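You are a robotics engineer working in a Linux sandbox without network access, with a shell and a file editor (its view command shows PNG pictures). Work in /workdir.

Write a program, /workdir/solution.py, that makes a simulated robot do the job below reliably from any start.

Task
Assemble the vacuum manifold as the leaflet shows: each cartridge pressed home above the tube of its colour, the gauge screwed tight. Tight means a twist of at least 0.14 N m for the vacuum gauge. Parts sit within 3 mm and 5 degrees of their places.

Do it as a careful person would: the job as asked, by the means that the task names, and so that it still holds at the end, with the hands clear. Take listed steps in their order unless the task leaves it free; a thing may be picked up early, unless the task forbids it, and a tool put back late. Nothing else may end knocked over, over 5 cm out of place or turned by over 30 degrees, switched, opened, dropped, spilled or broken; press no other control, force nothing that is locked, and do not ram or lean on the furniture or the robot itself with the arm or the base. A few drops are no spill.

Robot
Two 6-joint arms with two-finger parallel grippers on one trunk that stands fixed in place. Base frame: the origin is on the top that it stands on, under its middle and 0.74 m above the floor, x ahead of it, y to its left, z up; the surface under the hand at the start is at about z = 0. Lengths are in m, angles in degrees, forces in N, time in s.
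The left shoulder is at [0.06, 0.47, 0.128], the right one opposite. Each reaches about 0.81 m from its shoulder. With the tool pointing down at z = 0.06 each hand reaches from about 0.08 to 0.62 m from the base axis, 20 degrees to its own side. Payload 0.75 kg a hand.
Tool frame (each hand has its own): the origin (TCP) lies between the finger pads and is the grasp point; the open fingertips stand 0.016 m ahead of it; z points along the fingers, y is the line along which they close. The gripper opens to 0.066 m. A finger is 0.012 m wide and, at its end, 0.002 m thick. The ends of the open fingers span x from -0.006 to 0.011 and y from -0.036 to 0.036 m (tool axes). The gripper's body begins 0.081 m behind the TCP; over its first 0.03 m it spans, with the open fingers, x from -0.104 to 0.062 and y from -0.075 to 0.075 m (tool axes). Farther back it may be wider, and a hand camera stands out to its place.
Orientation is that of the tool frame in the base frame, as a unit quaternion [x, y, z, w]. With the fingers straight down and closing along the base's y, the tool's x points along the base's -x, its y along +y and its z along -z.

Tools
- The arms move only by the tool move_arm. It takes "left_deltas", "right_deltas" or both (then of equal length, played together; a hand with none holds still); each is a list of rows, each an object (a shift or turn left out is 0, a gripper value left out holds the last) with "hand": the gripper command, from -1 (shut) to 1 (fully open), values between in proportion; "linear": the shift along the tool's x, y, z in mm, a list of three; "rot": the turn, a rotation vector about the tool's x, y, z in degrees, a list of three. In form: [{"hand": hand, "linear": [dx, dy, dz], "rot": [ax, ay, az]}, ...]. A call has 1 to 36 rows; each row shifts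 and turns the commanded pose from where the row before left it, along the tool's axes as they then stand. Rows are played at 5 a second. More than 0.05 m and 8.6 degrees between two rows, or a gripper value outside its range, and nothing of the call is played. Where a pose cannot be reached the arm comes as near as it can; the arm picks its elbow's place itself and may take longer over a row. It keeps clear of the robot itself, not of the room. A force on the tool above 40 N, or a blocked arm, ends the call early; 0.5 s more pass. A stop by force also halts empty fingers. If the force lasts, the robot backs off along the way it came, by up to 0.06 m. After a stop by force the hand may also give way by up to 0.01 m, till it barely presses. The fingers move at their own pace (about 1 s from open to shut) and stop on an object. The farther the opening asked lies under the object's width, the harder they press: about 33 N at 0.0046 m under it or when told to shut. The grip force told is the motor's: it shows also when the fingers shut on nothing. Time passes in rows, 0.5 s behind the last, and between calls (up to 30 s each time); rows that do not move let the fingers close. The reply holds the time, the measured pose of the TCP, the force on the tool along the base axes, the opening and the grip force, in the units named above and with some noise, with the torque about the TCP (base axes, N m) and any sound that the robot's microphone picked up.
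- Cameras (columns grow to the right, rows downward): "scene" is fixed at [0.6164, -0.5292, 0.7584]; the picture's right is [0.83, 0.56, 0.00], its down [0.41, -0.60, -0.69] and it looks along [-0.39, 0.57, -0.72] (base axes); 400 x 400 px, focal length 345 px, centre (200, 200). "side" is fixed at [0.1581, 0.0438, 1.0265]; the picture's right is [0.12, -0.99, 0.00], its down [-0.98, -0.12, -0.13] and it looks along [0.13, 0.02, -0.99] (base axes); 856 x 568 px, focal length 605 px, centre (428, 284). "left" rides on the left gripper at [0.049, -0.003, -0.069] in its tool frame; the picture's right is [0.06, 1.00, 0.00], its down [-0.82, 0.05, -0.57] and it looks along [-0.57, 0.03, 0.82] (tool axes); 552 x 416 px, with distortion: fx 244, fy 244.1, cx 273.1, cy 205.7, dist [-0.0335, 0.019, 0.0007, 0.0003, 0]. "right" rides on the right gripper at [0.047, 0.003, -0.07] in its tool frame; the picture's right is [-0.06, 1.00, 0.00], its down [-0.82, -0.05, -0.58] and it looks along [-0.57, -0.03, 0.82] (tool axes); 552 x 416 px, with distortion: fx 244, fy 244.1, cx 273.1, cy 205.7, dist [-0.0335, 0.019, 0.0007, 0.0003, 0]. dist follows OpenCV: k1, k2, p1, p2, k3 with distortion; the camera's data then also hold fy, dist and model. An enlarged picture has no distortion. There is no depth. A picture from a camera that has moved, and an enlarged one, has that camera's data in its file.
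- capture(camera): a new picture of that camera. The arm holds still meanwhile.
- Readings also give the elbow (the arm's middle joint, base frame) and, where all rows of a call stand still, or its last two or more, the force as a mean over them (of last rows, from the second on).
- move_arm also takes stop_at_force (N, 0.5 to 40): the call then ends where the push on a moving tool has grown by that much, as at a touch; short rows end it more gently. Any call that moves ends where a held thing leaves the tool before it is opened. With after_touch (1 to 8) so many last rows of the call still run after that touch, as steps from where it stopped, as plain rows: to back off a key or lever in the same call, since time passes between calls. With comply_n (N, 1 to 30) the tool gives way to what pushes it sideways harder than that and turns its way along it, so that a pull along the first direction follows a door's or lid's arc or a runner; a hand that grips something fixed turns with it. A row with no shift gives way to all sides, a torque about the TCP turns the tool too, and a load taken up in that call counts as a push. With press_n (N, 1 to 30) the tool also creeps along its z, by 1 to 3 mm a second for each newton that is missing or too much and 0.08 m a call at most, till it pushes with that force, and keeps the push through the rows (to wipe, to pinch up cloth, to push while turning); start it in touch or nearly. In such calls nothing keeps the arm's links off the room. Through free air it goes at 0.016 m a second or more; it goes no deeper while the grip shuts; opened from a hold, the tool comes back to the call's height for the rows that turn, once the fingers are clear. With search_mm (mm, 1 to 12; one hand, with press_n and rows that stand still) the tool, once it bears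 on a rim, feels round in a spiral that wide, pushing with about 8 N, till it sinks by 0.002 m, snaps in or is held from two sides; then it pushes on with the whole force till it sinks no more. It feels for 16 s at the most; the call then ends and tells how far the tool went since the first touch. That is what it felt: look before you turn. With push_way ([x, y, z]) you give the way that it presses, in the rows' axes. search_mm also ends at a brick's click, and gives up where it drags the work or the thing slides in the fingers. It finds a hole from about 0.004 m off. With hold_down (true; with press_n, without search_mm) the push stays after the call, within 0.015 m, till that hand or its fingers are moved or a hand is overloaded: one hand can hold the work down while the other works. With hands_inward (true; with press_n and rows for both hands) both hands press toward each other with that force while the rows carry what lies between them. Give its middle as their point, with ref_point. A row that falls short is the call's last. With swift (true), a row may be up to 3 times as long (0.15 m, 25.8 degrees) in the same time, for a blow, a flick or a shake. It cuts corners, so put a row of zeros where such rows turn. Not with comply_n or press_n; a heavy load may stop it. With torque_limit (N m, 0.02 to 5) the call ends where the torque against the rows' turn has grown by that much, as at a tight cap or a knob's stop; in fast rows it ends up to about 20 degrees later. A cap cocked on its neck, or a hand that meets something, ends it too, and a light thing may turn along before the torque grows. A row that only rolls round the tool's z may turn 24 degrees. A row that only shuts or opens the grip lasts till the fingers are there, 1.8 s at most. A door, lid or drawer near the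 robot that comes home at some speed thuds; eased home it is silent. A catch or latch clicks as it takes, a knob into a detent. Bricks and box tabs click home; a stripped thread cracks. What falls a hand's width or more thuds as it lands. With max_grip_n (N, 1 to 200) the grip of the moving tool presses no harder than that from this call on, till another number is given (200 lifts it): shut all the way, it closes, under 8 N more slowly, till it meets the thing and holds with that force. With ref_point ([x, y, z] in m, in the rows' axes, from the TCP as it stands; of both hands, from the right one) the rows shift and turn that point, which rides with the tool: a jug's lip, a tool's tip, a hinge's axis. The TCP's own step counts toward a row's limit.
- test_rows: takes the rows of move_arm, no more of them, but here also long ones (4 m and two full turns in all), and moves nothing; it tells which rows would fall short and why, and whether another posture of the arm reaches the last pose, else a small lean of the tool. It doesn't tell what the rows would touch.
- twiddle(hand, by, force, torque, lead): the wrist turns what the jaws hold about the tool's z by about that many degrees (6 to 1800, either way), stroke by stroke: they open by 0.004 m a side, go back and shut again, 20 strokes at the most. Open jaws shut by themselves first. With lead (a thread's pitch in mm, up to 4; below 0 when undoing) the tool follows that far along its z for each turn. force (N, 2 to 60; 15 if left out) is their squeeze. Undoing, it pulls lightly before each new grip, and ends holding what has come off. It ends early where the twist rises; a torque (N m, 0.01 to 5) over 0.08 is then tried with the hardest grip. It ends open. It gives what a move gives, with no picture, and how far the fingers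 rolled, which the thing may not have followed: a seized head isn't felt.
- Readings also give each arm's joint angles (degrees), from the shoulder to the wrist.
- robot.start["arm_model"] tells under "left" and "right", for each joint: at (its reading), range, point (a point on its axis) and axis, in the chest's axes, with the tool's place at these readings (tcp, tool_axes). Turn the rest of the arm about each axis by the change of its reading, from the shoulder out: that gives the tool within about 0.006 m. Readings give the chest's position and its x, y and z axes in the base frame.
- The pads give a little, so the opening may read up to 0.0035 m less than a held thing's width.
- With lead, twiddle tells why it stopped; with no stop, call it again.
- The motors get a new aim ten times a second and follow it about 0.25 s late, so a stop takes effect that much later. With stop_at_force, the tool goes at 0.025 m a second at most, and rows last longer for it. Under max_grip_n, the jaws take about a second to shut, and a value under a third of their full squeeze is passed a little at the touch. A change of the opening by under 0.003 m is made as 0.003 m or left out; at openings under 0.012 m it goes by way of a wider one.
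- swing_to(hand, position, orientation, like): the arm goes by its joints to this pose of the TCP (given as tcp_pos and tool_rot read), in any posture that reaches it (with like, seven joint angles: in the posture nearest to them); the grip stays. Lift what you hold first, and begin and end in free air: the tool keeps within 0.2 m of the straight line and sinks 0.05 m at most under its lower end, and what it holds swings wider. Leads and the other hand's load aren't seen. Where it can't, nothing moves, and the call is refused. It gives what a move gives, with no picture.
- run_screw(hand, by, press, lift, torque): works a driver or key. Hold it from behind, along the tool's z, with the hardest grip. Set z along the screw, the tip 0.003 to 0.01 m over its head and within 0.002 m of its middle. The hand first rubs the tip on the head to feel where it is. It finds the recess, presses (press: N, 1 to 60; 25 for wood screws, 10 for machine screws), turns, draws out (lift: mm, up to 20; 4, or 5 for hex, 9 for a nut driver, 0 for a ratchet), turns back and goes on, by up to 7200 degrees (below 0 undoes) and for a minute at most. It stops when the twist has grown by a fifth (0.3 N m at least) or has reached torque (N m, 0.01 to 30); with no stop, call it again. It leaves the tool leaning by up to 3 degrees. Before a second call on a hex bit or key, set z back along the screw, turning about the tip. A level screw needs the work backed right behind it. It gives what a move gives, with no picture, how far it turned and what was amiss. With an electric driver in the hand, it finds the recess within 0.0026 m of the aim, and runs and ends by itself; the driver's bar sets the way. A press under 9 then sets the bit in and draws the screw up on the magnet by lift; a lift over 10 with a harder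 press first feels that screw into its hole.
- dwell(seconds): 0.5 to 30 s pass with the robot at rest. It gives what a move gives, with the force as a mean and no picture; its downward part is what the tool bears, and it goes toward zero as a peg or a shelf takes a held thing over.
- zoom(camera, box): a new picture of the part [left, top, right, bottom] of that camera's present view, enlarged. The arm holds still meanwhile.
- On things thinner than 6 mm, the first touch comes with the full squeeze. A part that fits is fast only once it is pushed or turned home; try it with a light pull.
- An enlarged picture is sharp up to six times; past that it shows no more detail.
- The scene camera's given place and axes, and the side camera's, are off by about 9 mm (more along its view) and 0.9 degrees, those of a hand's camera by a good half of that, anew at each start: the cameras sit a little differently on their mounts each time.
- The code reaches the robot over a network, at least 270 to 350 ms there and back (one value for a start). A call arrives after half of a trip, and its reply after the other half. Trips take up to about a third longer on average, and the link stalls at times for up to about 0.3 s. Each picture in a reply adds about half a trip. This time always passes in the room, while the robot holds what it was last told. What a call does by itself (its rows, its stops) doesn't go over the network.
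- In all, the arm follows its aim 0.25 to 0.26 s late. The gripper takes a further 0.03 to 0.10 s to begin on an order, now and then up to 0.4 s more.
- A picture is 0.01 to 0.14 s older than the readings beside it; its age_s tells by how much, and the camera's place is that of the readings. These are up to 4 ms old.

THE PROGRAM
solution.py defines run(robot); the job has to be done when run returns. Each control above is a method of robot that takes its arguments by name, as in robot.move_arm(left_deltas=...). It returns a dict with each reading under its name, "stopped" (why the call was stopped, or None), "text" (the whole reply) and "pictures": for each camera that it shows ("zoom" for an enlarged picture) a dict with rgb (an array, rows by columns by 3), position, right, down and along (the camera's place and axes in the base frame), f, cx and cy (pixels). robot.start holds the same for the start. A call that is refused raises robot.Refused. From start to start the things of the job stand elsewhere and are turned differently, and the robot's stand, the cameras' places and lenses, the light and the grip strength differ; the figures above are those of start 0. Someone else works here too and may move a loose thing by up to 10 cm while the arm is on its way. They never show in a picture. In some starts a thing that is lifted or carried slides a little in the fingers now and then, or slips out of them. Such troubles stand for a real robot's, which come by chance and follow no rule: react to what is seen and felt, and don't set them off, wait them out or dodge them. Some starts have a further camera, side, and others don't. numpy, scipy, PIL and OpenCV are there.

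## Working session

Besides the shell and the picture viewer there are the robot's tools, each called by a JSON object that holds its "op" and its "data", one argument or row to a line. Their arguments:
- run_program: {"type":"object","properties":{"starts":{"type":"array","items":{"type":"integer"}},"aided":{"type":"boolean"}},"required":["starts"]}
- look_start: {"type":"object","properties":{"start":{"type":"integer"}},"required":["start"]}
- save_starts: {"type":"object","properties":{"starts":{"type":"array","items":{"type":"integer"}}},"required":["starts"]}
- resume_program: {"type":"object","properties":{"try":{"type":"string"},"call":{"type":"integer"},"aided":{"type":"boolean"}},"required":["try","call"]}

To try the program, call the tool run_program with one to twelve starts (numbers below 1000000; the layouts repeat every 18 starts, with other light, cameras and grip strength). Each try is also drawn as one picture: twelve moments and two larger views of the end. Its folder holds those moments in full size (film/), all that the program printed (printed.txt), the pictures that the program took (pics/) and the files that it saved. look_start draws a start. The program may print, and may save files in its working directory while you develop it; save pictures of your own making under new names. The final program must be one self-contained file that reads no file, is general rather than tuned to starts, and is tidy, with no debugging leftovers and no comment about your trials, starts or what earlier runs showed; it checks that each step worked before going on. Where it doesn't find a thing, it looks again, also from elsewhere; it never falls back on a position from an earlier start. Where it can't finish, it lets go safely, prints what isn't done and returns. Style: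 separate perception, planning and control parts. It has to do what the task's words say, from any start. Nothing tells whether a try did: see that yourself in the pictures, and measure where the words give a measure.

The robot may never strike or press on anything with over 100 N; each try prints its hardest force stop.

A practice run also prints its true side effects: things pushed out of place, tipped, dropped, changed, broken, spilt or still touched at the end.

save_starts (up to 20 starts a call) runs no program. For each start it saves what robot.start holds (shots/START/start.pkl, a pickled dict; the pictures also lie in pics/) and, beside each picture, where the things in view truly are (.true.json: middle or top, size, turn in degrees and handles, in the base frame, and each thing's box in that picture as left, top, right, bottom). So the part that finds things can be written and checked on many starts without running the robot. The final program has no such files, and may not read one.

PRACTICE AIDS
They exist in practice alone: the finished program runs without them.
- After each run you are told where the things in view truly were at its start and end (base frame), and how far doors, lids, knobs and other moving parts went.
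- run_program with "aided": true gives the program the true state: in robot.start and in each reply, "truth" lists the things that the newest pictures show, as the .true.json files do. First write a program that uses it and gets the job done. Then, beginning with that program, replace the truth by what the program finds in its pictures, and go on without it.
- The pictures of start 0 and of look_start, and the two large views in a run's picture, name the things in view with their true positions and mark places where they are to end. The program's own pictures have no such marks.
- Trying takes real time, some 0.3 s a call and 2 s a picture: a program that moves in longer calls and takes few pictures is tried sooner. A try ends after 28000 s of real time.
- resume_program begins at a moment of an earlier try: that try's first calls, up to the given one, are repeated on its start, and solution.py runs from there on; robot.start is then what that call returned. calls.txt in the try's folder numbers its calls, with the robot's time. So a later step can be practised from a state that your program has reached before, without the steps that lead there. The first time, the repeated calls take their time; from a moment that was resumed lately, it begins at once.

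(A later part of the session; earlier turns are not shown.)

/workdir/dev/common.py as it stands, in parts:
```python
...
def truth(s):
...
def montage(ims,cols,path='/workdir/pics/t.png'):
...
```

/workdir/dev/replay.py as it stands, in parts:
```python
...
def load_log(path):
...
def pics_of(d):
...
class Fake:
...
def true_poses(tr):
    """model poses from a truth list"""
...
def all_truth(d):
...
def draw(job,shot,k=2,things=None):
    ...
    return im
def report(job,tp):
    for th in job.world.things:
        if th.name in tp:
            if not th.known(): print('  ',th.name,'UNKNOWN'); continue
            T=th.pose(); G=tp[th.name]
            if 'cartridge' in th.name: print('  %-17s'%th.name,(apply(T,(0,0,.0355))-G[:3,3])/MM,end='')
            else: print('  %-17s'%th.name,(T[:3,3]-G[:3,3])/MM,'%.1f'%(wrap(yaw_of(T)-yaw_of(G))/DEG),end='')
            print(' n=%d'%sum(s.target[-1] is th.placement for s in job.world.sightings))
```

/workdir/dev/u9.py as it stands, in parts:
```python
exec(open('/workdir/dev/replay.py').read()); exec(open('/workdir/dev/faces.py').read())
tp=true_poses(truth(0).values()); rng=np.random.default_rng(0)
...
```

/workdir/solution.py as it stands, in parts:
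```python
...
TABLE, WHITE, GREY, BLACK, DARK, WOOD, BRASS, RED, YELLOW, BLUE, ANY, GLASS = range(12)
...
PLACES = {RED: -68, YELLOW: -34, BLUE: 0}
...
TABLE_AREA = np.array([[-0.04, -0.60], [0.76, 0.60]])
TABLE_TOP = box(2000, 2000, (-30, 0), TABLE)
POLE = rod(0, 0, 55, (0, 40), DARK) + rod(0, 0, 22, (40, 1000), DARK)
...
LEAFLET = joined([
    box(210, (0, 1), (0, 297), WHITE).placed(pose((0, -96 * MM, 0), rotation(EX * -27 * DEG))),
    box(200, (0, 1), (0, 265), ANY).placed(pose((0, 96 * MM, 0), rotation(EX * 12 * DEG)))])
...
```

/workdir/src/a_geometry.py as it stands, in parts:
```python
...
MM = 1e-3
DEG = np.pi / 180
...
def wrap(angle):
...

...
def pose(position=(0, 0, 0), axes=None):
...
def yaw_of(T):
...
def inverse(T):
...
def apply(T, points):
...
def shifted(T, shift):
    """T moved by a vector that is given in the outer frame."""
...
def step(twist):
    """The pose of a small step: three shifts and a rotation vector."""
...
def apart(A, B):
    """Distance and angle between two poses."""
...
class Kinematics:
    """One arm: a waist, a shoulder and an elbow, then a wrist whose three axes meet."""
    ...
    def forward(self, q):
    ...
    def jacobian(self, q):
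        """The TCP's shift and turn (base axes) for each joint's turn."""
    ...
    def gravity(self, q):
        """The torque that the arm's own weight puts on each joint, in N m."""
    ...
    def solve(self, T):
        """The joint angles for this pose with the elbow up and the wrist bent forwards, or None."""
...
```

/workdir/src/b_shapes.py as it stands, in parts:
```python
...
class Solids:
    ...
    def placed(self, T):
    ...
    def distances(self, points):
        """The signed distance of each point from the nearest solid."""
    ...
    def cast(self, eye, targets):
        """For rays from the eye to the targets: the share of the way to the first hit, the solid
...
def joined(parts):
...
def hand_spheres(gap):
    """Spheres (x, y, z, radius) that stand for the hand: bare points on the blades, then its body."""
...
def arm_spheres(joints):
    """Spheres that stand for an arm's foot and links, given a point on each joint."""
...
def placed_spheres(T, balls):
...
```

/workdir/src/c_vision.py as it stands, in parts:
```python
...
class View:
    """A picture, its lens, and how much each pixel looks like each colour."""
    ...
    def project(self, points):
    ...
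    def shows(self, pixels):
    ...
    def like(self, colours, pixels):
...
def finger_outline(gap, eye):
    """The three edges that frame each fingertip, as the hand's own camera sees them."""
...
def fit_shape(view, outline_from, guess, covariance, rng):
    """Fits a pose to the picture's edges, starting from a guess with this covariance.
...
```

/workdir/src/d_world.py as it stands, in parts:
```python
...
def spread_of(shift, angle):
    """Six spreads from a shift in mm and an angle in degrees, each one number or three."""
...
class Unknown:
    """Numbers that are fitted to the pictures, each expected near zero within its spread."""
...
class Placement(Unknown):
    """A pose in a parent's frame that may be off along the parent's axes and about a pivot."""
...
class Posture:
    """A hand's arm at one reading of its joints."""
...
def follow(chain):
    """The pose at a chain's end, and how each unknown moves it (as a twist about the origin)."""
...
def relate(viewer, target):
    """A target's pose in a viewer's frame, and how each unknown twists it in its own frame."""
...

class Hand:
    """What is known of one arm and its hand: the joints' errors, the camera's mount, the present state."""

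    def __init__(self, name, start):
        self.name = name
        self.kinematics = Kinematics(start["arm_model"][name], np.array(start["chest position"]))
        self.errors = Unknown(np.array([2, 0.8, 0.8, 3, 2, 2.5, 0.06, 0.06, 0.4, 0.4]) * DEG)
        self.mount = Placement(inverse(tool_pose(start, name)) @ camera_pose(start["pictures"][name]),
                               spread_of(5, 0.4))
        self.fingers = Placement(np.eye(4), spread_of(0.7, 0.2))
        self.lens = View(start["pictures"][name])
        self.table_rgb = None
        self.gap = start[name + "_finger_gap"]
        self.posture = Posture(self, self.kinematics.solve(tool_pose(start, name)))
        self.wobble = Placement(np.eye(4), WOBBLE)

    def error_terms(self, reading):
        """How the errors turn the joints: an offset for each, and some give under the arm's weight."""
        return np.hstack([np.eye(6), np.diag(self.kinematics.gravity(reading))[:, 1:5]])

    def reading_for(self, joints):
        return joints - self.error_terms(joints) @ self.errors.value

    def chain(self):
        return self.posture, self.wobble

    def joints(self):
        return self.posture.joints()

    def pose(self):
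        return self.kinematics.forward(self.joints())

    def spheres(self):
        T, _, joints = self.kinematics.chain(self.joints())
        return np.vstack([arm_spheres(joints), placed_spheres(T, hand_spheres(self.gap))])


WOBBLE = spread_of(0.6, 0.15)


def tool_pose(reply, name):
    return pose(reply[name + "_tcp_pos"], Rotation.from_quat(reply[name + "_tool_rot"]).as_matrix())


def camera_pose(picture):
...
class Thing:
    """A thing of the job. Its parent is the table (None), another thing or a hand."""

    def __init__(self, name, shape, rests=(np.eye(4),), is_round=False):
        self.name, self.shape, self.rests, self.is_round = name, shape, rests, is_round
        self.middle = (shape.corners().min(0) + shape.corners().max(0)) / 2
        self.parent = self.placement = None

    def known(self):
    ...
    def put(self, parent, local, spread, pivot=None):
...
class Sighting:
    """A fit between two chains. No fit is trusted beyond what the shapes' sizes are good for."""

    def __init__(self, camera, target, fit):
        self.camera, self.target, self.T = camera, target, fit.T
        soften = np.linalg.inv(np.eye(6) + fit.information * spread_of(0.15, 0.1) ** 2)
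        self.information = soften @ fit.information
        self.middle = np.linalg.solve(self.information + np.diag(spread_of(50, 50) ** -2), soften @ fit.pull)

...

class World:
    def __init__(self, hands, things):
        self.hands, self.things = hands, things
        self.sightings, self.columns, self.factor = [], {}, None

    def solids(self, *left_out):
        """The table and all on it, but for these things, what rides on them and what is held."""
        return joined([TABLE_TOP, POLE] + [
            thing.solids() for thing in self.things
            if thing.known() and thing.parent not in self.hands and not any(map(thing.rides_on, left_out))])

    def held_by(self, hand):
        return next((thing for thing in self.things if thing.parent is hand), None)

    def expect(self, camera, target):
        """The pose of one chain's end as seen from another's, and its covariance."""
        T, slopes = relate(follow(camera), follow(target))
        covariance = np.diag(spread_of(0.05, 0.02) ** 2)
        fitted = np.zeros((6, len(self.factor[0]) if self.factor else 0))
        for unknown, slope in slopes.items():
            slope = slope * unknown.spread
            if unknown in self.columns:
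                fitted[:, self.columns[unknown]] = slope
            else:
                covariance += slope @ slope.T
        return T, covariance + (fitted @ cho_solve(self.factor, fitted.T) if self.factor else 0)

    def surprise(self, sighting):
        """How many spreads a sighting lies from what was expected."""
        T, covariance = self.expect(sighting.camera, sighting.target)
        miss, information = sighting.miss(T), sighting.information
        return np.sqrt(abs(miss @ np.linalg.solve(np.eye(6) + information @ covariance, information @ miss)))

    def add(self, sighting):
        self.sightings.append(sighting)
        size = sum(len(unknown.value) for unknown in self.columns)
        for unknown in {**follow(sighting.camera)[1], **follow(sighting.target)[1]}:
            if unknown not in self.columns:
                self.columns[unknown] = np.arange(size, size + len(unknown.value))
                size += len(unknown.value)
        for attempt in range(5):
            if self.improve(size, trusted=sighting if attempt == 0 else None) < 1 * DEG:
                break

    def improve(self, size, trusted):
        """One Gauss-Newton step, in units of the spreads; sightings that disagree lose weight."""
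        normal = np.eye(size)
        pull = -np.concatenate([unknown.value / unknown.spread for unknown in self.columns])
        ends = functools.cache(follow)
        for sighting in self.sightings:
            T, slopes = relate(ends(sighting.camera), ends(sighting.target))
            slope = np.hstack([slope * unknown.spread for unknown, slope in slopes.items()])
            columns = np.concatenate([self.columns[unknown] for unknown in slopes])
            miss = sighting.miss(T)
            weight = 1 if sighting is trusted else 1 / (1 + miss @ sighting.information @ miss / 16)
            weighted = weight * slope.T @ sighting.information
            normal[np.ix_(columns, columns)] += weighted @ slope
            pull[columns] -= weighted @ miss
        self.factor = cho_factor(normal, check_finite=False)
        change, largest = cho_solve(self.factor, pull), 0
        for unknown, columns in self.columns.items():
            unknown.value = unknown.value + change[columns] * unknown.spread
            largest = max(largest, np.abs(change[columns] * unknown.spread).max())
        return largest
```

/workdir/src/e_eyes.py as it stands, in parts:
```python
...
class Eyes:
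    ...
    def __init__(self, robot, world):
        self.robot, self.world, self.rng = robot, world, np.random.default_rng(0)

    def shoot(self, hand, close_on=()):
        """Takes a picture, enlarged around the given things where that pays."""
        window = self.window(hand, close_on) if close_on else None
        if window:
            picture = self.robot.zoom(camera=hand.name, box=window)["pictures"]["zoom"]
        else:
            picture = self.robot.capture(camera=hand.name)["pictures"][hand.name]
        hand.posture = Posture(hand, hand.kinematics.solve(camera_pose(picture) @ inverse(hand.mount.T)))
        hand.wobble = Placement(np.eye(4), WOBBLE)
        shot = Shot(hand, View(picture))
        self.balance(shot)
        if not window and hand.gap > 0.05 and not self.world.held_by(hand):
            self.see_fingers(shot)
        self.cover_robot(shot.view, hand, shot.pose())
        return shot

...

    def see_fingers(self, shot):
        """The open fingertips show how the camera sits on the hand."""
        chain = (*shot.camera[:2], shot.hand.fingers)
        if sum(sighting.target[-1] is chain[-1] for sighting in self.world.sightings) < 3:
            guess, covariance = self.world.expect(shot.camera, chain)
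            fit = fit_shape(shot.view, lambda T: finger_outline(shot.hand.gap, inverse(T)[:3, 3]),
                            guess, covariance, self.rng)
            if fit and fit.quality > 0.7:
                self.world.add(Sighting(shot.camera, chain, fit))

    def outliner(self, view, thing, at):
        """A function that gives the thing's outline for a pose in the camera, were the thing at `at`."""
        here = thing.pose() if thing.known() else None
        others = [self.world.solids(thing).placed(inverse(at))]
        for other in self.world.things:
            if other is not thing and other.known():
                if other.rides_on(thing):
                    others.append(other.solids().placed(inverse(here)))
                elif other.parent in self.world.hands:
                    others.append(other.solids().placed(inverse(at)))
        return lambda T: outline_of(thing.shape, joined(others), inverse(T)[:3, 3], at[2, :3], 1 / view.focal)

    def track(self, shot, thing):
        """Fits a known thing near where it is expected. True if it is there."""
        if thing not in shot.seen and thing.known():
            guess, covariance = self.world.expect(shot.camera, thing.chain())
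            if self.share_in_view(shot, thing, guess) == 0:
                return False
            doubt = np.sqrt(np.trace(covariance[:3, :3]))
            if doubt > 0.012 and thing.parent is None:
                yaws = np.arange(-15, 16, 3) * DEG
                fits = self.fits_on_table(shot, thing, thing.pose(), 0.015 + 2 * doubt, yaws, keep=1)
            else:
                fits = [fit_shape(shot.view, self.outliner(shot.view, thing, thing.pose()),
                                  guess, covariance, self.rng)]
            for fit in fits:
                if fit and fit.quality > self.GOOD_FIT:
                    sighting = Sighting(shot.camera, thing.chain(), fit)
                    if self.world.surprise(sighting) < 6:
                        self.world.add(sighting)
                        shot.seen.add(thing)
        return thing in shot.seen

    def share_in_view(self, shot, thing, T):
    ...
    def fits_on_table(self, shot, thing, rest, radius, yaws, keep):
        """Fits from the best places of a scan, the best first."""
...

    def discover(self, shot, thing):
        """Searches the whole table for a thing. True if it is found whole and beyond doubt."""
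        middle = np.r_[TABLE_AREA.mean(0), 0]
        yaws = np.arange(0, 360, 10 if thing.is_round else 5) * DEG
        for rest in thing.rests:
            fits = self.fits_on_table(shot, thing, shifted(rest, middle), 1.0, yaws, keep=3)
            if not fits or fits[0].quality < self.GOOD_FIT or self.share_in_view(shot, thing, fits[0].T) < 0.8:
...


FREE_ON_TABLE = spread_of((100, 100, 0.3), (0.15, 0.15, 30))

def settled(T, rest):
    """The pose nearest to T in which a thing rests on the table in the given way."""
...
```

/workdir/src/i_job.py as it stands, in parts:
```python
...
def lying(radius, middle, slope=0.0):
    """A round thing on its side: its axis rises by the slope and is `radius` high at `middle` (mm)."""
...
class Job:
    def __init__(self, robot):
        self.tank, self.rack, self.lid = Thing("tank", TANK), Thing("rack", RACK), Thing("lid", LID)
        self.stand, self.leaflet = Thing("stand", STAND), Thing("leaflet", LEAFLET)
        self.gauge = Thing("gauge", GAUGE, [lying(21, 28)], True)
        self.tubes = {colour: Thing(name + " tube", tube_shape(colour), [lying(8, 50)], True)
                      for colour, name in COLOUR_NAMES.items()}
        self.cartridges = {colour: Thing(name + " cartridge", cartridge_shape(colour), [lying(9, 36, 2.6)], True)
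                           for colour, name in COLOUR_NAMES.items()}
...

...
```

```bash
cd /workdir && cat > dev/u12.py <<'EOF'
exec(open('/workdir/dev/common.py').read())
from scipy.optimize import least_squares
runs=[]
for path in sorted(glob.glob('runs/008_*')+glob.glob('runs/011_*')):
    d=pickle.load(open(path+'/log.pkl','rb')); st=d['start']
    for h in ('left','right'):
        k=Kinematics(st['arm_model'][h],np.array(st['chest position'])); C=pose(st[h+'_tcp_pos'],np.diag([-1.,1,-1])); moves=[]
        for name,kw,r in d['log']:
            if name=='move_arm' and h+'_deltas' in kw:
                Cs=[C]
                for row in kw[h+'_deltas']:
                    C=C@step(np.r_[np.array(row.get('linear',[0,0,0]))*MM,np.array(row.get('rot',[0,0,0]))*DEG]); Cs.append(C)
                moves.append((Cs,k.solve(tool_pose(r,h))))
        def res(x): return np.concatenate([(q-k.solve(shifted(Cs[-1],x[:3]*MM)))/DEG*[2,1,1,1,1,1] for Cs,q in moves])
        x=least_squares(res,np.zeros(3)).x
        out=[]
        for Cs,q in moves:
            qs=np.array([k.solve(shifted(C,x*MM)) for C in Cs]); out.append((qs/DEG,q/DEG,k.gravity(q),k.jacobian(q)))
        runs.append((path,h,x,out))
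print(np.array([r[2] for r in runs]).T)
for path,h,x,out in runs[:2]+runs[6:7]:
    print(path,h)
    for qs,q,g,J in out: print('  e',q-qs[-1],'move',(qs[-1]-qs[0]).round(1),'last',(qs[-1]-qs[-2]).round(1))
pickle.dump(runs,open('dev/moves.pkl','wb'))
EOF
python3 dev/u12.py
```

```text
[[-0.6  -0.28 -0.85 -0.13  0.52 -0.37 -0.2  -1.   -0.62 -0.07  0.45 -0.5  -0.55 -1.04 -0.44 -1.05 -0.38 -0.86 -0.4   0.09 -0.15 -0.8  -0.   -0.38]
 [ 1.54 -1.6  -1.31 -0.33  1.5  -0.49  2.22 -1.52  1.83  0.19  2.28  1.34 -0.46  0.16  1.75 -2.09 -0.99  0.19  2.41 -1.42 -0.97  0.52  1.14 -1.15]
 [ 5.21  5.13  4.13  3.23  5.58  3.78  6.76  4.79  7.73  4.7   7.27  5.22  4.32  1.78  5.46  3.96  4.42  2.21  5.58  3.28  4.12  2.89  6.18  5.29]]
runs/008_start0 left
  e [ 0.24  0.78 -0.1  -0.28  0.33 -0.26] move [-27.5 -38.8  27.5  32.1 -26.5  55.9] last [-0.7 -1.   0.7  0.8 -0.7  1.4]
  e [ 0.15  0.83 -0.59 -0.3  -0.03 -0.02] move [-27.8 -15.8  22.8  16.7  18.1 -32.8] last [-2.3 -1.3  1.9  1.4  1.5 -2.7]
  e [-0.2  -0.09  0.72  0.35 -0.21 -0.24] move [ 70.4  22.2 -36.4 -63.4   3.6 -47.1] last [ 1.6  0.5 -0.8 -1.4  0.1 -1.1]
  e [ 0.1   0.8  -0.62  0.41 -0.18 -0.07] move [ -21.   -14.9   13.8  -17.7   12.6 -128.7] last [-0.5 -0.3  0.3 -0.4  0.3 -2.9]
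  e [-0.19 -0.3   0.4   0.22 -0.04  0.01] move [ 63.4   5.5   3.5  -6.5 -15.6 -60. ] last [ 1.2  0.1  0.1 -0.1 -0.3 -1.2]
  e [ 0.13  0.4   0.31 -0.05  0.29 -0.05] move [ 0.  -1.8  5.   0.5 -2.9  2.6] last [ 0.  -0.2  0.8  0.  -0.5  0.4]
  e [0.37 0.67 0.01 0.06 0.43 0.12] move [-0.9 -0.4  2.1 -0.5 -1.9  0.6] last [-0.2 -0.1  0.5 -0.1 -0.5  0.1]
  e [ 0.54  0.49  0.25 -0.31  0.34  0.08] move [-0.8 -0.7  1.6  0.9 -1.3 -0.4] last [-0.2 -0.2  0.4  0.1 -0.3 -0.1]
  e [ 0.25  0.4   0.25  0.33 -0.36 -0.3 ] move [ 0.1 -0.2  0.  -0.5  0.7  0.6] last [ 0.  -0.   0.  -0.   0.1  0.1]
  e [-0.13 -0.34  0.98  0.45 -0.41 -0.59] move [ 0.5  0.9 -1.  -0.2  0.4  0.2] last [ 0.1  0.1 -0.1 -0.1  0.1  0. ]
  e [-0.1   0.43 -0.3   0.45 -0.13 -0.72] move [-125.7    1.5    3.    39.1   13.8  138.1] last [-2.4  0.   0.   0.7  0.3  2.6]
  e [ 0.33  0.39 -0.22  0.14 -0.09 -0.15] move [-1.2  0.   0.   0.4  0.1  1.3] last [-1.2  0.   0.   0.4  0.1  1.3]
runs/008_start0 right
  e [ 0.24  0.93 -0.47  0.07  0.51 -0.02] move [-67.8 -30.1  32.3   0.3  -2.7 -67.6] last [-2.8 -1.2  1.3  0.  -0.1 -2.8]
  e [-0.3   0.04  0.76  0.03  0.62 -0.77] move [ 43.3   4.4 -14.8  31.2 -27.1 126. ] last [ 0.9  0.1 -0.3  0.6 -0.6  2.6]
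  e [ 0.01  0.61 -0.12 -0.18 -0.01 -0.26] move [-26.7 -16.3  23.   16.8  17.2 -31.4] last [-2.2 -1.3  1.9  1.4  1.4 -2.6]
  e [-0.   -0.11  0.81  0.24 -0.06  0.16] move [ 68.9  23.  -37.1 -63.1   5.2 -48.6] last [ 1.5  0.5 -0.8 -1.4  0.1 -1.1]
  e [ 0.08  0.61 -0.05  0.37 -0.42  0.34] move [ -21.9  -15.7   15.2  -17.1   11.1 -129.3] last [-0.5 -0.3  0.3 -0.4  0.3 -2.9]
  e [-0.09  0.04 -0.17  0.29  0.3   0.15] move [ 63.6   5.3   2.9  -6.8 -14.9 -60.2] last [ 1.2  0.1  0.1 -0.1 -0.3 -1.2]
  e [ 0.12  0.72 -0.11  0.13  0.14 -0.41] move [-0.  -1.8  5.1  0.5 -3.   2.6] last [-0.  -0.2  0.8  0.  -0.5  0.4]
  e [0.2  0.72 0.1  0.11 0.18 0.12] move [ 0.1 -0.9  2.6 -0.9 -1.2  1.7] last [ 0.  -0.2  0.7 -0.1 -0.3  0.4]
  e [ 0.18  0.75 -0.13  0.03  0.28 -0.04] move [-1.  -0.4  1.1  1.1 -1.2 -0.8] last [-0.2 -0.1  0.3  0.2 -0.3 -0.1]
  e [ 0.02 -0.09  0.35  0.34  0.22 -0.36] move [ 0.1  0.8 -0.3 -0.8 -0.3  0.6] last [ 0.   0.1 -0.1 -0.1 -0.1  0.1]
  e [ 0.28  0.03  0.88 -0.13 -0.15 -0.08] move [ 0.5  0.3 -0.8  0.3  0.9  0.2] last [ 0.1  0.1 -0.1  0.1  0.1  0.1]
  e [ 0.43  0.22 -0.26 -0.17  0.13 -0.2 ] move [-125.9    2.1    3.2   38.9   13.7  138.1] last [-2.4  0.   0.1  0.7  0.3  2.6]
  e [ 0.2   0.24 -0.16  0.02  0.   -0.43] move [-1.2  0.   0.   0.4  0.1  1.3] last [-1.2  0.   0.   0.4  0.1  1.3]
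runs/008_start15 left
  e [ 0.13  1.16 -0.5  -0.19  0.52 -0.32] move [-29.4 -50.   45.8  32.2 -33.5  54. ] last [-0.7 -1.2  1.1  0.8 -0.8  1.3]
  e [ 0.04  0.83 -0.04 -0.02 -0.15 -0.41] move [-27.3 -16.3  23.2  16.4  17.8 -32.4] last [-2.3 -1.4  2.   1.4  1.5 -2.7]
  e [-0.06  0.02  0.73  0.42 -0.1   0.01] move [ 70.4  23.2 -37.5 -63.8   4.3 -47.2] last [ 1.6  0.5 -0.8 -1.4  0.1 -1.1]
  e [ 0.02  0.57 -0.23  0.37 -0.53 -0.21] move [ -22.   -15.3   14.5  -17.    11.7 -129.4] last [-0.5 -0.3  0.3 -0.4  0.3 -2.9]
  e [-0.04 -0.32  0.31  0.12  0.08  0.05] move [ 63.2   5.9   2.9  -6.4 -15.3 -60. ] last [ 1.2  0.1  0.1 -0.1 -0.3 -1.2]
  e [ 0.08  0.59  0.09 -0.1   0.07 -0.47] move [ 0.  -1.8  5.1  0.5 -3.   2.6] last [ 0.  -0.2  0.8  0.  -0.5  0.4]
  e [ 0.33  0.43  0.17  0.11  0.06 -0.62] move [-0.7 -1.1  2.6 -0.6 -1.4  1. ] last [-0.1 -0.3  0.6 -0.  -0.4  0.3]
  e [ 0.38  0.45  0.06 -0.04  0.11  0.01] move [-0.8 -0.3  1.2  0.9 -1.1  0.1] last [-0.2 -0.1  0.3  0.1 -0.3  0. ]
  e [ 0.12  0.46 -0.03  0.42 -0.3  -0.16] move [ 0.3 -0.4  0.4 -0.8  0.6 -0.8] last [ 0.  -0.1  0.1 -0.1  0.  -0.1]
  e [ 0.35  0.02  0.84 -0.2   0.12 -0.18] move [ 0.3  0.8 -0.9 -0.1  0.1  0.7] last [ 0.1  0.1 -0.1 -0.   0.   0.1]
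  e [ 0.35  0.37 -0.28  0.07 -0.42 -0.25] move [-124.9    2.2    3.2   39.    13.7  138.4] last [-2.4  0.   0.   0.7  0.3  2.6]
  e [ 0.19  0.39 -0.24  0.28 -0.1  -0.51] move [-1.2  0.   0.   0.3  0.1  1.3] last [-1.2  0.   0.   0.3  0.1  1.3]
```

```bash
cd /workdir && cat > dev/u13.py <<'EOF'
exec(open('/workdir/dev/common.py').read())
from scipy.optimize import least_squares
runs=pickle.load(open('dev/moves.pkl','rb'))
# differences between successive small moves and all moves, per joint, with a play operator of width w
for j in range(6):
    def res(p,small=None):
        out=[]
        for path,h,x,moves in runs:
            lag=0;es=[]
            for qs,q,g,J in moves:
                w=abs(p[0]+p[1]*abs(g[j]))
                for dq in np.diff(qs[:,j]): lag=np.clip(lag-dq*p[3],-w,w)
                es.append(q[j]-qs[-1,j]-lag-p[2]*g[j])
            es=np.array(es); out.append(es-es.mean())
        return np.array(out)
    best=min((least_squares(lambda p:np.r_[res(p).ravel(),0.3*p[1],0.3*p[2]],[w,0,0,k],loss='soft_l1',f_scale=.2) for w in (.15,.4) for k in (.5,1,2)),key=lambda r:r.cost)
    r=res(best.x); print(j,best.x,'rms',r.std().round(3),'raw',res([0,0,0,1]).std().round(3),'by move',r[::2].mean(0),'|',r[::2].std(0)) if len(set(map(len,r)))==1 else 0
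EOF
sed -i 's/for path,h,x,moves in runs:/for path,h,x,moves in runs:\n            moves=moves[-12:]/' dev/u13.py; python3 dev/u13.py
```

```text
0 [0.13 0.   0.   0.73] rms 0.188 raw 0.226 by move [-0.1   0.04 -0.14 -0.25  0.04  0.19  0.11  0.19  0.03  0.06 -0.08 -0.09] | [0.1  0.15 0.1  0.17 0.2  0.09 0.05 0.11 0.13 0.14 0.17 0.1 ]
1 [0.21 0.04 0.06 0.86] rms 0.201 raw 0.342 by move [ 0.21  0.13 -0.09 -0.03 -0.25 -0.09 -0.04 -0.05 -0.13 -0.14  0.24  0.24] | [0.14 0.18 0.15 0.15 0.1  0.17 0.17 0.12 0.15 0.13 0.18 0.19]
2 [ 0.71 -0.09 -0.16  0.88] rms 0.223 raw 0.414 by move [-0.17 -0.18 -0.07 -0.18  0.25  0.1   0.04  0.14  0.23  0.11 -0.16 -0.11] | [0.2  0.19 0.22 0.21 0.15 0.16 0.24 0.14 0.11 0.09 0.16 0.14]
3 [0.05 0.51 0.18 0.82] rms 0.182 raw 0.279 by move [-0.08 -0.1   0.09  0.15 -0.11  0.1  -0.04 -0.06  0.01 -0.1   0.04  0.09] | [0.15 0.19 0.11 0.13 0.17 0.17 0.15 0.19 0.09 0.24 0.21 0.17]
4 [0.21 0.15 0.6  0.75] rms 0.177 raw 0.304 by move [ 0.03 -0.11  0.03 -0.15 -0.05 -0.04  0.06  0.04 -0.01  0.1   0.04  0.05] | [0.16 0.24 0.14 0.13 0.16 0.16 0.2  0.17 0.15 0.21 0.1  0.16]
5 [ 0.19 -0.41  1.96  1.18] rms 0.191 raw 0.267 by move [ 0.06 -0.05 -0.04 -0.12  0.06  0.06 -0.02  0.13  0.08 -0.03 -0.11 -0.03] | [0.19 0.17 0.16 0.13 0.13 0.16 0.2  0.16 0.1  0.2  0.21 0.15]
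```

```bash
cd /workdir && python3 - <<'EOF'
p='/workdir/src/d_world.py'; s=open(p).read()
a=s.index("class Hand:"); b=s.index("def tool_pose(")
s=s[:a]+'''class Hand:
    """What is known of one arm and its hand: the joints' errors, the camera's mount, the present state.
    What the joints' errors leave unexplained is a wobble that holds only near the present posture."""

    def __init__(self, name, start):
        self.name = name
        self.kinematics = Kinematics(start["arm_model"][name], np.array(start["chest position"]))
        self.errors = Unknown(np.array([1.5, 0.8, 0.8, 3, 2, 2.2, 0.06, 0.06, 0.6, 0.4]) * DEG)
        self.mount = Placement(inverse(tool_pose(start, name)) @ camera_pose(start["pictures"][name]),
                               spread_of((4, 4, 6), 0.35))
        self.lens = View(start["pictures"][name])
        self.table_rgb = None
        self.gap = start[name + "_finger_gap"]
        self.posture = Posture(self, self.kinematics.solve(tool_pose(start, name)))
        self.wobbles = ()

    def error_terms(self, reading):
        """How the errors turn the joints: an offset for each, and some give under the arm's weight."""
        return np.hstack([np.eye(6), np.diag(self.kinematics.gravity(reading))[:, 1:5]])

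    def reading_for(self, joints):
        return joints - self.error_terms(joints) @ self.errors.value

    def add_wobble(self):
        self.wobbles += (Placement(np.eye(4), spread_of(0.3, 0.08) if self.wobbles else spread_of(0.7, 0.2)),)

    def wobble(self):
        return follow(self.wobbles)[0]

    def chain(self):
        return self.posture, *self.wobbles

    def joints(self):
        return self.posture.joints()

    def pose(self):
        return self.kinematics.forward(self.joints()) @ self.wobble()

    def spheres(self):
        T, _, joints = self.kinematics.chain(self.joints())
        return np.vstack([arm_spheres(joints), placed_spheres(T, hand_spheres(round(self.gap, 3)))])


'''+s[b:]
s=s.replace('''    def __init__(self, name, shape, rests=(np.eye(4),), is_round=False):
        self.name, self.shape, self.rests, self.is_round = name, shape, rests, is_round
''','''    def __init__(self, name, shape, rests=(np.eye(4),), grasps=(), is_round=False, exactness=1.0):
        self.name, self.shape, self.rests, self.grasps = name, shape, rests, grasps
        self.is_round, self.exactness = is_round, exactness
''')
s=s.replace('''    def __init__(self, camera, target, fit):
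        self.camera, self.target, self.T = camera, target, fit.T
        soften = np.linalg.inv(np.eye(6) + fit.information * spread_of(0.15, 0.1) ** 2)
''','''    def __init__(self, camera, target, fit, exactness=1.0):
        self.camera, self.target, self.T = camera, target, fit.T
        soften = np.linalg.inv(np.eye(6) + fit.information * (spread_of(0.15, 0.1) / exactness) ** 2)
''')
a=s.index("class World:")
s=s[:a]+'''class World:
    """The things, the hands and the fit over all sightings. The newest sightings are weighed anew
    at every step; older ones are folded into fixed normal equations."""

    RECENT = 50

    def __init__(self, hands, things):
        self.hands, self.things = hands, things
        self.sightings, self.columns, self.factor = [], {}, None
        self.normal, self.pull = np.zeros((0, 0)), np.zeros(0)

    def solids(self, *left_out):
        """The table and all on it, but for these things, what rides on them and what is held."""
        return joined([TABLE_TOP, POLE] + [
            thing.solids() for thing in self.things
            if thing.known() and thing.parent not in self.hands and not any(map(thing.rides_on, left_out))])

    def held_by(self, hand):
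        return next((thing for thing in self.things if thing.parent is hand and thing.known()), None)

    def expect(self, camera, target):
        """The pose of one chain's end as seen from another's, and its covariance."""
        T, slopes = relate(follow(camera), follow(target))
        covariance = np.diag(spread_of(0.05, 0.02) ** 2)
        fitted = np.zeros((6, len(self.pull)))
        for unknown, slope in slopes.items():
            slope = slope * unknown.spread
            if unknown in self.columns:
                fitted[:, self.columns[unknown]] = slope
            else:
                covariance += slope @ slope.T
        return T, covariance + (fitted @ cho_solve(self.factor, fitted.T, check_finite=False) if self.factor else 0)

    def surprise(self, sighting):
        """How many spreads a sighting lies from what was expected."""
        T, covariance = self.expect(sighting.camera, sighting.target)
        miss, information = sighting.miss(T), sighting.information
        return np.sqrt(abs(miss @ np.linalg.solve(np.eye(6) + information @ covariance, information @ miss)))

    def add(self, sighting):
        for unknown in {**follow(sighting.camera)[1], **follow(sighting.target)[1]}:
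            if unknown not in self.columns:
                size, count = len(self.pull), len(unknown.value)
                self.columns[unknown] = np.arange(size, size + count)
                self.normal, self.pull = np.pad(self.normal, (0, count)), np.pad(self.pull, (0, count))
                self.normal[size:, size:] = np.eye(count)
        self.sightings.append(sighting)
        if len(self.sightings) > self.RECENT:
            self.enter([self.sightings.pop(0)], self.normal, self.pull)
        for attempt in range(5):
            if self.improve(trusted=sighting if attempt == 0 else None) < 1 * DEG:
                break

    def enter(self, sightings, normal, pull, trusted=None):
        """Adds sightings to normal equations, in units of the spreads; those that disagree lose weight."""
        ends = functools.cache(follow)
        for sighting in sightings:
            T, slopes = relate(ends(sighting.camera), ends(sighting.target))
            slope = np.hstack([slope * unknown.spread for unknown, slope in slopes.items()])
            columns = np.concatenate([self.columns[unknown] for unknown in slopes])
            miss = sighting.miss(T)
            weight = 1 if sighting is trusted else 1 / (1 + miss @ sighting.information @ miss / 16)
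            weighted = weight * slope.T @ sighting.information
            normal[np.ix_(columns, columns)] += weighted @ slope
            pull[columns] += weighted @ (sum(slope @ unknown.value for unknown, slope in slopes.items()) - miss)

    def improve(self, trusted):
        """One Gauss-Newton step. Gives the largest change."""
        normal, pull = self.normal.copy(), self.pull.copy()
        self.enter(self.sightings, normal, pull, trusted)
        self.factor = cho_factor(normal, overwrite_a=True, check_finite=False)
        values, largest = cho_solve(self.factor, pull, check_finite=False), 0
        for unknown, columns in self.columns.items():
            value = values[columns] * unknown.spread
            unknown.value, largest = value, max(largest, np.abs(value - unknown.value).max())
        return largest
'''
open(p,'w').write(s)

p='/workdir/src/e_eyes.py'; s=open(p).read()
s=s.replace("""        hand.wobble = Placement(np.eye(4), WOBBLE)
""","""        hand.add_wobble()
""")
a=s.index("    def see_fingers"); b=s.index("    def outliner")
s=s[:a]+'''    def see_fingers(self, shot):
        """The open fingertips show how the camera sits on the hand."""
        if self.finger_fits.count(shot.hand) < 3:
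            guess, covariance = self.world.expect((shot.hand.mount,), ())
            fit = fit_shape(shot.view, lambda T: finger_outline(shot.hand.gap, inverse(T)[:3, 3]),
                            guess, covariance, self.rng)
            if fit and fit.quality > 0.7:
                self.world.add(Sighting((shot.hand.mount,), (), fit))
                self.finger_fits.append(shot.hand)

'''+s[b:]
s=s.replace("""        self.robot, self.world, self.rng = robot, world, np.random.default_rng(0)
""","""        self.robot, self.world, self.rng = robot, world, np.random.default_rng(0)
        self.finger_fits = []
""")
s=s.replace("sighting = Sighting(shot.camera, thing.chain(), fit)","sighting = Sighting(shot.camera, thing.chain(), fit, thing.exactness)")
a=s.index("    def discover"); b=s.index("FREE_ON_TABLE = ")
s=s[:a]+'''    def hues(self, shot, band, others):
        """How much of a round band is seen to be of each marking colour, from 0 to 1."""
        camera, (radius, _, half) = shot.pose(), band.halves[0]
        grid = np.mgrid[-0.5:0.6:0.5, -0.5:0.6:0.5, -0.8:0.9:0.2].reshape(3, -1).T
        points = apply(band.frames[0], grid * (radius, radius, half))
        _, index, normal = (band + others[others.colours != GLASS]).cast(camera[:3, 3], points)
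        pixels = shot.view.project(apply(inverse(camera), points))
        seen = (index == 0) & ~normal.any(1) & shot.view.shows(pixels)
        return {colour: (shot.view.like(colour, pixels) * seen).mean() for colour in PLACES}

    def is_plausible(self, shot, thing, fit):
        """Whether a fit shows the thing whole, in free space and with its own marking colour."""
        if fit.quality < self.GOOD_FIT or self.share_in_view(shot, thing, fit.T) < 0.8 * thing.exactness:
            return False
        T, others = shot.pose() @ fit.T, self.world.solids(thing)
        if others[1:].distances(apply(T, [thing.middle]))[0] < 4 * MM:
            return False
        band = thing.shape[np.isin(thing.shape.colours, list(PLACES))].placed(T)
        hues = self.hues(shot, band, others) if len(band) else None
        return not hues or hues[band.colours[0]] >= max(0.15, *hues.values())

    def discover(self, shot, thing):
        """Searches the whole table for a thing. True if it is found beyond doubt."""
        middle = np.r_[TABLE_AREA.mean(0), 0]
        yaws = np.arange(0, 360, 10 if thing.is_round else 5) * DEG
        fits = [(fit, rest) for rest in thing.rests
                for fit in self.fits_on_table(shot, thing, shifted(rest, middle), 1.0, yaws, keep=3)]
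        good = [(fit, rest) for fit, rest in fits if self.is_plausible(shot, thing, fit)]
        if not good:
            return False
        best, rest = max(good, key=lambda pair: pair[0].quality)
        for fit, _ in good if thing.is_round else fits:
            distance, angle = apart(fit.T, best.T)
            if (distance > 0.015 or not thing.is_round and angle > 20 * DEG) and fit.quality > best.quality - 0.06:
                return False
        thing.put(None, settled(shot.pose() @ best.T, rest), FREE_ON_TABLE)
        self.world.add(Sighting(shot.camera, thing.chain(), best, thing.exactness))
        shot.seen.add(thing)
        return True


'''+s[b:]
open(p,'w').write(s)
p='/workdir/src/h_control.py'; s=open(p).read()
s=s.replace("        hand.wobble = Placement(np.eye(4), WOBBLE)\n","")
open(p,'w').write(s)
p='/workdir/src/i_job.py'; s=open(p).read()
s=s.replace('Thing("leaflet", LEAFLET)','Thing("leaflet", LEAFLET, exactness=0.1)').replace('[lying(21, 28)], True','[lying(21, 28)], is_round=True').replace('[lying(8, 50)], True','[lying(8, 50)], is_round=True').replace('[lying(9, 36, 2.6)], True','[lying(9, 36, 2.6)], is_round=True')
open(p,'w').write(s)
p='/workdir/dev/replay.py'; s=open(p).read()
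s=s.replace("print(' n=%d'%sum(s.target[-1] is th.placement for s in job.world.sightings))","print(' n=%d'%sum(th in s.seen for s in shots))").replace("def report(job,tp):","def report(job,tp,shots=()):")
open(p,'w').write(s)
EOF
cat > dev/u14.py <<'EOF'
exec(open('/workdir/dev/replay.py').read())
_fot=Eyes.fits_on_table
def fot(self,shot,thing,rest,radius,*a,**k):
    f=_fot(self,shot,thing,rest,radius,*a,**k); self.last=[(round(x.quality,2),int(yaw_of(shot.pose()@x.T)/DEG)) for x in f]; return f
Eyes.fits_on_table=fot
for path in sys.argv[1:] or sorted(glob.glob('runs/008_*')+glob.glob('runs/011_*')):
    s=int(path.split('start')[1]); t0=time.process_time()
    d=load_log(path); P=pics_of(d); fake=Fake(d); job=Job(fake); tp=true_poses(all_truth(d)); shots=[]; tp={**true_poses(truth(s).values()),**tp}
    for i,name,kw,r,p in P[:10]:
        fake.next=r; hand=job.hands[kw['camera']=='right']; hand.wobbles=(); shots.append(job.eyes.shoot(hand))
    loose=[job.lid,job.stand,job.rack,job.tank,job.leaflet,*job.cartridges.values()]; how={}
    for wanted in (loose[:4],loose):
        for k,shot in enumerate(shots):
            for th in wanted: job.eyes.track(shot,th)
            for th in wanted:
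                if not th.known() and job.eyes.discover(shot,th): how[th]=(k,[(float(a),b) for a,b in job.eyes.last])
    print(s,'%.0fs'%(time.process_time()-t0))
    for th in loose:
        if not th.known(): print('   ',th.name,'UNKNOWN'); continue
        n=sum(th in x.seen for x in shots); T=th.pose()
        if th.name not in tp: continue
        G=tp[th.name]; e=((apply(T,th.middle) if th.is_round else T[:3,3])-G[:3,3])/MM; a=0 if th.is_round else wrap(yaw_of(T)-yaw_of(G))/DEG
        if np.abs(e).max()>3 or abs(a)>1 or n<3 or th is job.tank: print('   ',th.name,e,'%.1f'%a,'n',n,how[th])
    if len(sys.argv)==2: montage([draw(job,x,1) for x in shots],3)
EOF
OMP_NUM_THREADS=1 python3 dev/u14.py
```

```text
0 8s
    tank [-0.07  1.88  0.27] -0.3 n 9 (0, [(0.66, 93), (0.6, -86), (0.21, -86)])
12 12s
    stand [5.92 3.31 0.06] 0.8 n 5 (5, [(0.71, -76), (0.53, 103), (0.33, -166)])
    rack [ 0.79  3.8  -0.48] 0.7 n 8 (0, [(0.86, 104), (0.61, -74), (0.55, -75)])
    tank [3.02 2.58 0.34] 0.2 n 10 (0, [(0.78, -75), (0.52, 104), (0.13, 104)])
    red cartridge [3.12 4.35 1.06] 0.0 n 5 (2, [(0.54, -20), (0.32, 164), (0.21, -29)])
    blue cartridge [ 3.95  1.07 -0.16] 0.0 n 4 (2, [(0.63, 58), (0.35, -119), (0.13, 178)])
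14 9s
    lid [ 6.69 -1.35 -0.08] -0.3 n 4 (4, [(0.63, 117), (0.38, -62), (0.23, -62)])
    stand [-1.48 -1.74  0.05] -1.3 n 8 (0, [(0.67, -78), (0.52, 101), (0.27, 101)])
    rack [ 4.17 -6.72 -0.53] -1.2 n 8 (0, [(0.86, 67), (0.58, -112), (0.58, -112)])
    tank [ 1.87 -4.2   0.61] -1.0 n 10 (0, [(0.68, 9), (0.51, -170), (0.2, -170)])
    leaflet [  2.35 -10.27   0.14] -1.2 n 7 (0, [(0.6, -95), (0.18, 139), (0.18, -95)])
    red cartridge [-0.41 -3.26 -0.32] 0.0 n 9 (0, [(0.66, 98), (0.3, -71), (0.11, -178)])
    yellow cartridge [ 4.12 -5.37  0.11] 0.0 n 3 (1, [(0.57, 161), (0.32, -20), (0.12, 2)])
    blue cartridge [-2.49 -4.   -0.2 ] 0.0 n 7 (0, [(0.72, 85), (0.39, 98), (0.35, -90)])
15 10s
    tank [0.12 0.21 0.3 ] -0.4 n 6 (0, [(0.65, -125), (0.42, 53), (0.2, -125)])
17 10s
    lid [3.36 4.55 0.3 ] 0.2 n 9 (0, [(0.71, 90), (0.44, -89), (0.41, -90)])
    stand [6.52 6.39 0.07] 0.4 n 8 (2, [(0.85, -89), (0.58, 90), (0.26, 90)])
    rack [ 1.37  4.33 -0.63] 0.4 n 5 (3, [(0.85, 5), (0.6, -174), (0.57, -174)])
    tank [3.15 5.59 0.34] 0.6 n 10 (1, [(0.76, -88), (0.6, 91), (0.18, 91)])
    leaflet [0.7  8.45 0.07] 1.1 n 6 (0, [(0.69, -86), (0.31, -160), (0.15, -28)])
    red cartridge [ 4.4   4.13 -0.  ] 0.0 n 6 (0, [(0.5, 138), (0.35, -96), (0.27, -49)])
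    yellow cartridge [ 4.12  6.91 -0.29] 0.0 n 8 (0, [(0.66, -96), (0.36, 81), (0.32, -110)])
    blue cartridge [ 1.39  6.71 -0.13] 0.0 n 8 (0, [(0.69, -110), (0.34, 71), (0.28, -96)])
8 10s
    lid [ 0.85  2.27 -0.1 ] 1.0 n 6 (1, [(0.79, -118), (0.41, 61), (0.32, -97)])
    stand [4.66 3.53 0.18] 0.7 n 6 (2, [(0.67, -93), (0.46, 86), (0.26, 85)])
    rack [-2.39  5.43 -0.24] 0.3 n 6 (0, [(0.83, -100), (0.59, 79), (0.51, 79)])
    tank [1.94 4.68 0.25] 0.1 n 10 (1, [(0.73, 94), (0.64, -85), (0.17, 94)])
    leaflet [2.18 6.54 0.06] 0.6 n 5 (0, [(0.53, -89), (0.39, 90), (0.27, -89)])
    red cartridge [ 2.28  5.42 -0.35] 0.0 n 8 (0, [(0.65, -83), (0.37, 93), (0.25, -119)])
    yellow cartridge [ 4.16  5.77 -0.02] 0.0 n 4 (5, [(0.61, 10), (0.3, -171)])
    blue cartridge [3.32 5.31 0.01] 0.0 n 9 (0, [(0.6, 128), (0.42, -87), (0.36, -52)])
24 24s
    lid [-2.99  3.94 -0.03] 0.7 n 8 (1, [(0.79, 179), (0.46, -1), (0.44, -1)])
    stand [1.99 5.44 0.15] 0.2 n 8 (5, [(0.91, -90), (0.64, 89), (0.44, -90)])
    rack [-5.49  5.67 -0.45] 0.4 n 8 (0, [(0.76, 41), (0.65, -138), (0.45, -138)])
    tank [-0.57  5.13  0.47] 0.6 n 9 (0, [(0.68, 134), (0.53, -46), (0.21, -46)])
    red cartridge [ 2.02  4.87 -0.11] 0.0 n 2 (8, [(0.69, -69), (0.41, 109), (0.4, -72)])
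    yellow cartridge [ 2.45  4.08 -0.02] 0.0 n 2 (8, [(0.66, -72), (0.45, -70), (0.37, 108)])
25 9s
    tank [0.67 2.31 0.16] 0.3 n 10 (0, [(0.63, 1), (0.5, -178), (0.14, -179)])
28 10s
    tank [0.57 2.29 0.43] 0.3 n 10 (0, [(0.7, 20), (0.6, -159), (0.23, -160)])
    yellow cartridge [ 1.78  3.76 -0.25] 0.0 n 5 (2, [(0.76, 110), (0.37, -61), (0.27, -137)])
40 13s
    stand [-9.4  -1.33  0.06] -0.9 n 7 (2, [(0.7, -89), (0.51, 90), (0.21, 91)])
    rack [ 0.66 -0.75 -0.3 ] -1.2 n 5 (3, [(0.81, 36), (0.62, -143), (0.31, -143)])
    tank [-5.8  -0.62  0.13] -0.5 n 10 (0, [(0.69, -6), (0.53, 173), (0.31, 173)])
    leaflet [-7.53 -6.42  0.04] -0.9 n 7 (1, [(0.66, -85), (0.16, -85), (0.04, -38)])
    red cartridge [-9.31  0.71 -0.09] 0.0 n 2 (8, [(0.53, -60), (0.35, 119), (0.21, -150)])
    yellow cartridge [-3.07 -1.94  0.1 ] 0.0 n 8 (0, [(0.59, 63), (0.42, 110), (0.39, -118)])
    blue cartridge [-7.93 -3.54 -0.2 ] 0.0 n 8 (0, [(0.64, 113), (0.49, -70), (0.38, 62)])
47 10s
    tank [-0.7   0.32  0.17] -0.1 n 10 (0, [(0.58, -22), (0.44, 157), (0.19, -22)])
    yellow cartridge [-1.08 -0.13 -0.03] 0.0 n 2 (6, [(0.6, -69), (0.31, -92)])
50 9s
    lid [ 6.29  0.97 -0.07] -0.4 n 4 (4, [(0.71, 117), (0.41, -62), (0.13, -62)])
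    stand [-0.86  0.02  0.14] -1.1 n 9 (0, [(0.75, -78), (0.54, 101), (0.28, 101)])
    rack [ 3.72 -3.86 -0.6 ] -1.0 n 8 (0, [(0.87, 67), (0.56, -112), (0.55, -112)])
    tank [ 2.1  -1.99  0.55] -0.8 n 10 (0, [(0.58, 9), (0.44, -170), (0.16, -170)])
    leaflet [ 2.62 -7.21  0.01] -1.2 n 3 (0, [(0.55, -94), (0.27, 85), (0.24, 139)])
    yellow cartridge [ 4.09 -2.22  0.25] 0.0 n 5 (1, [(0.63, 161), (0.42, -19), (0.12, 2)])
```

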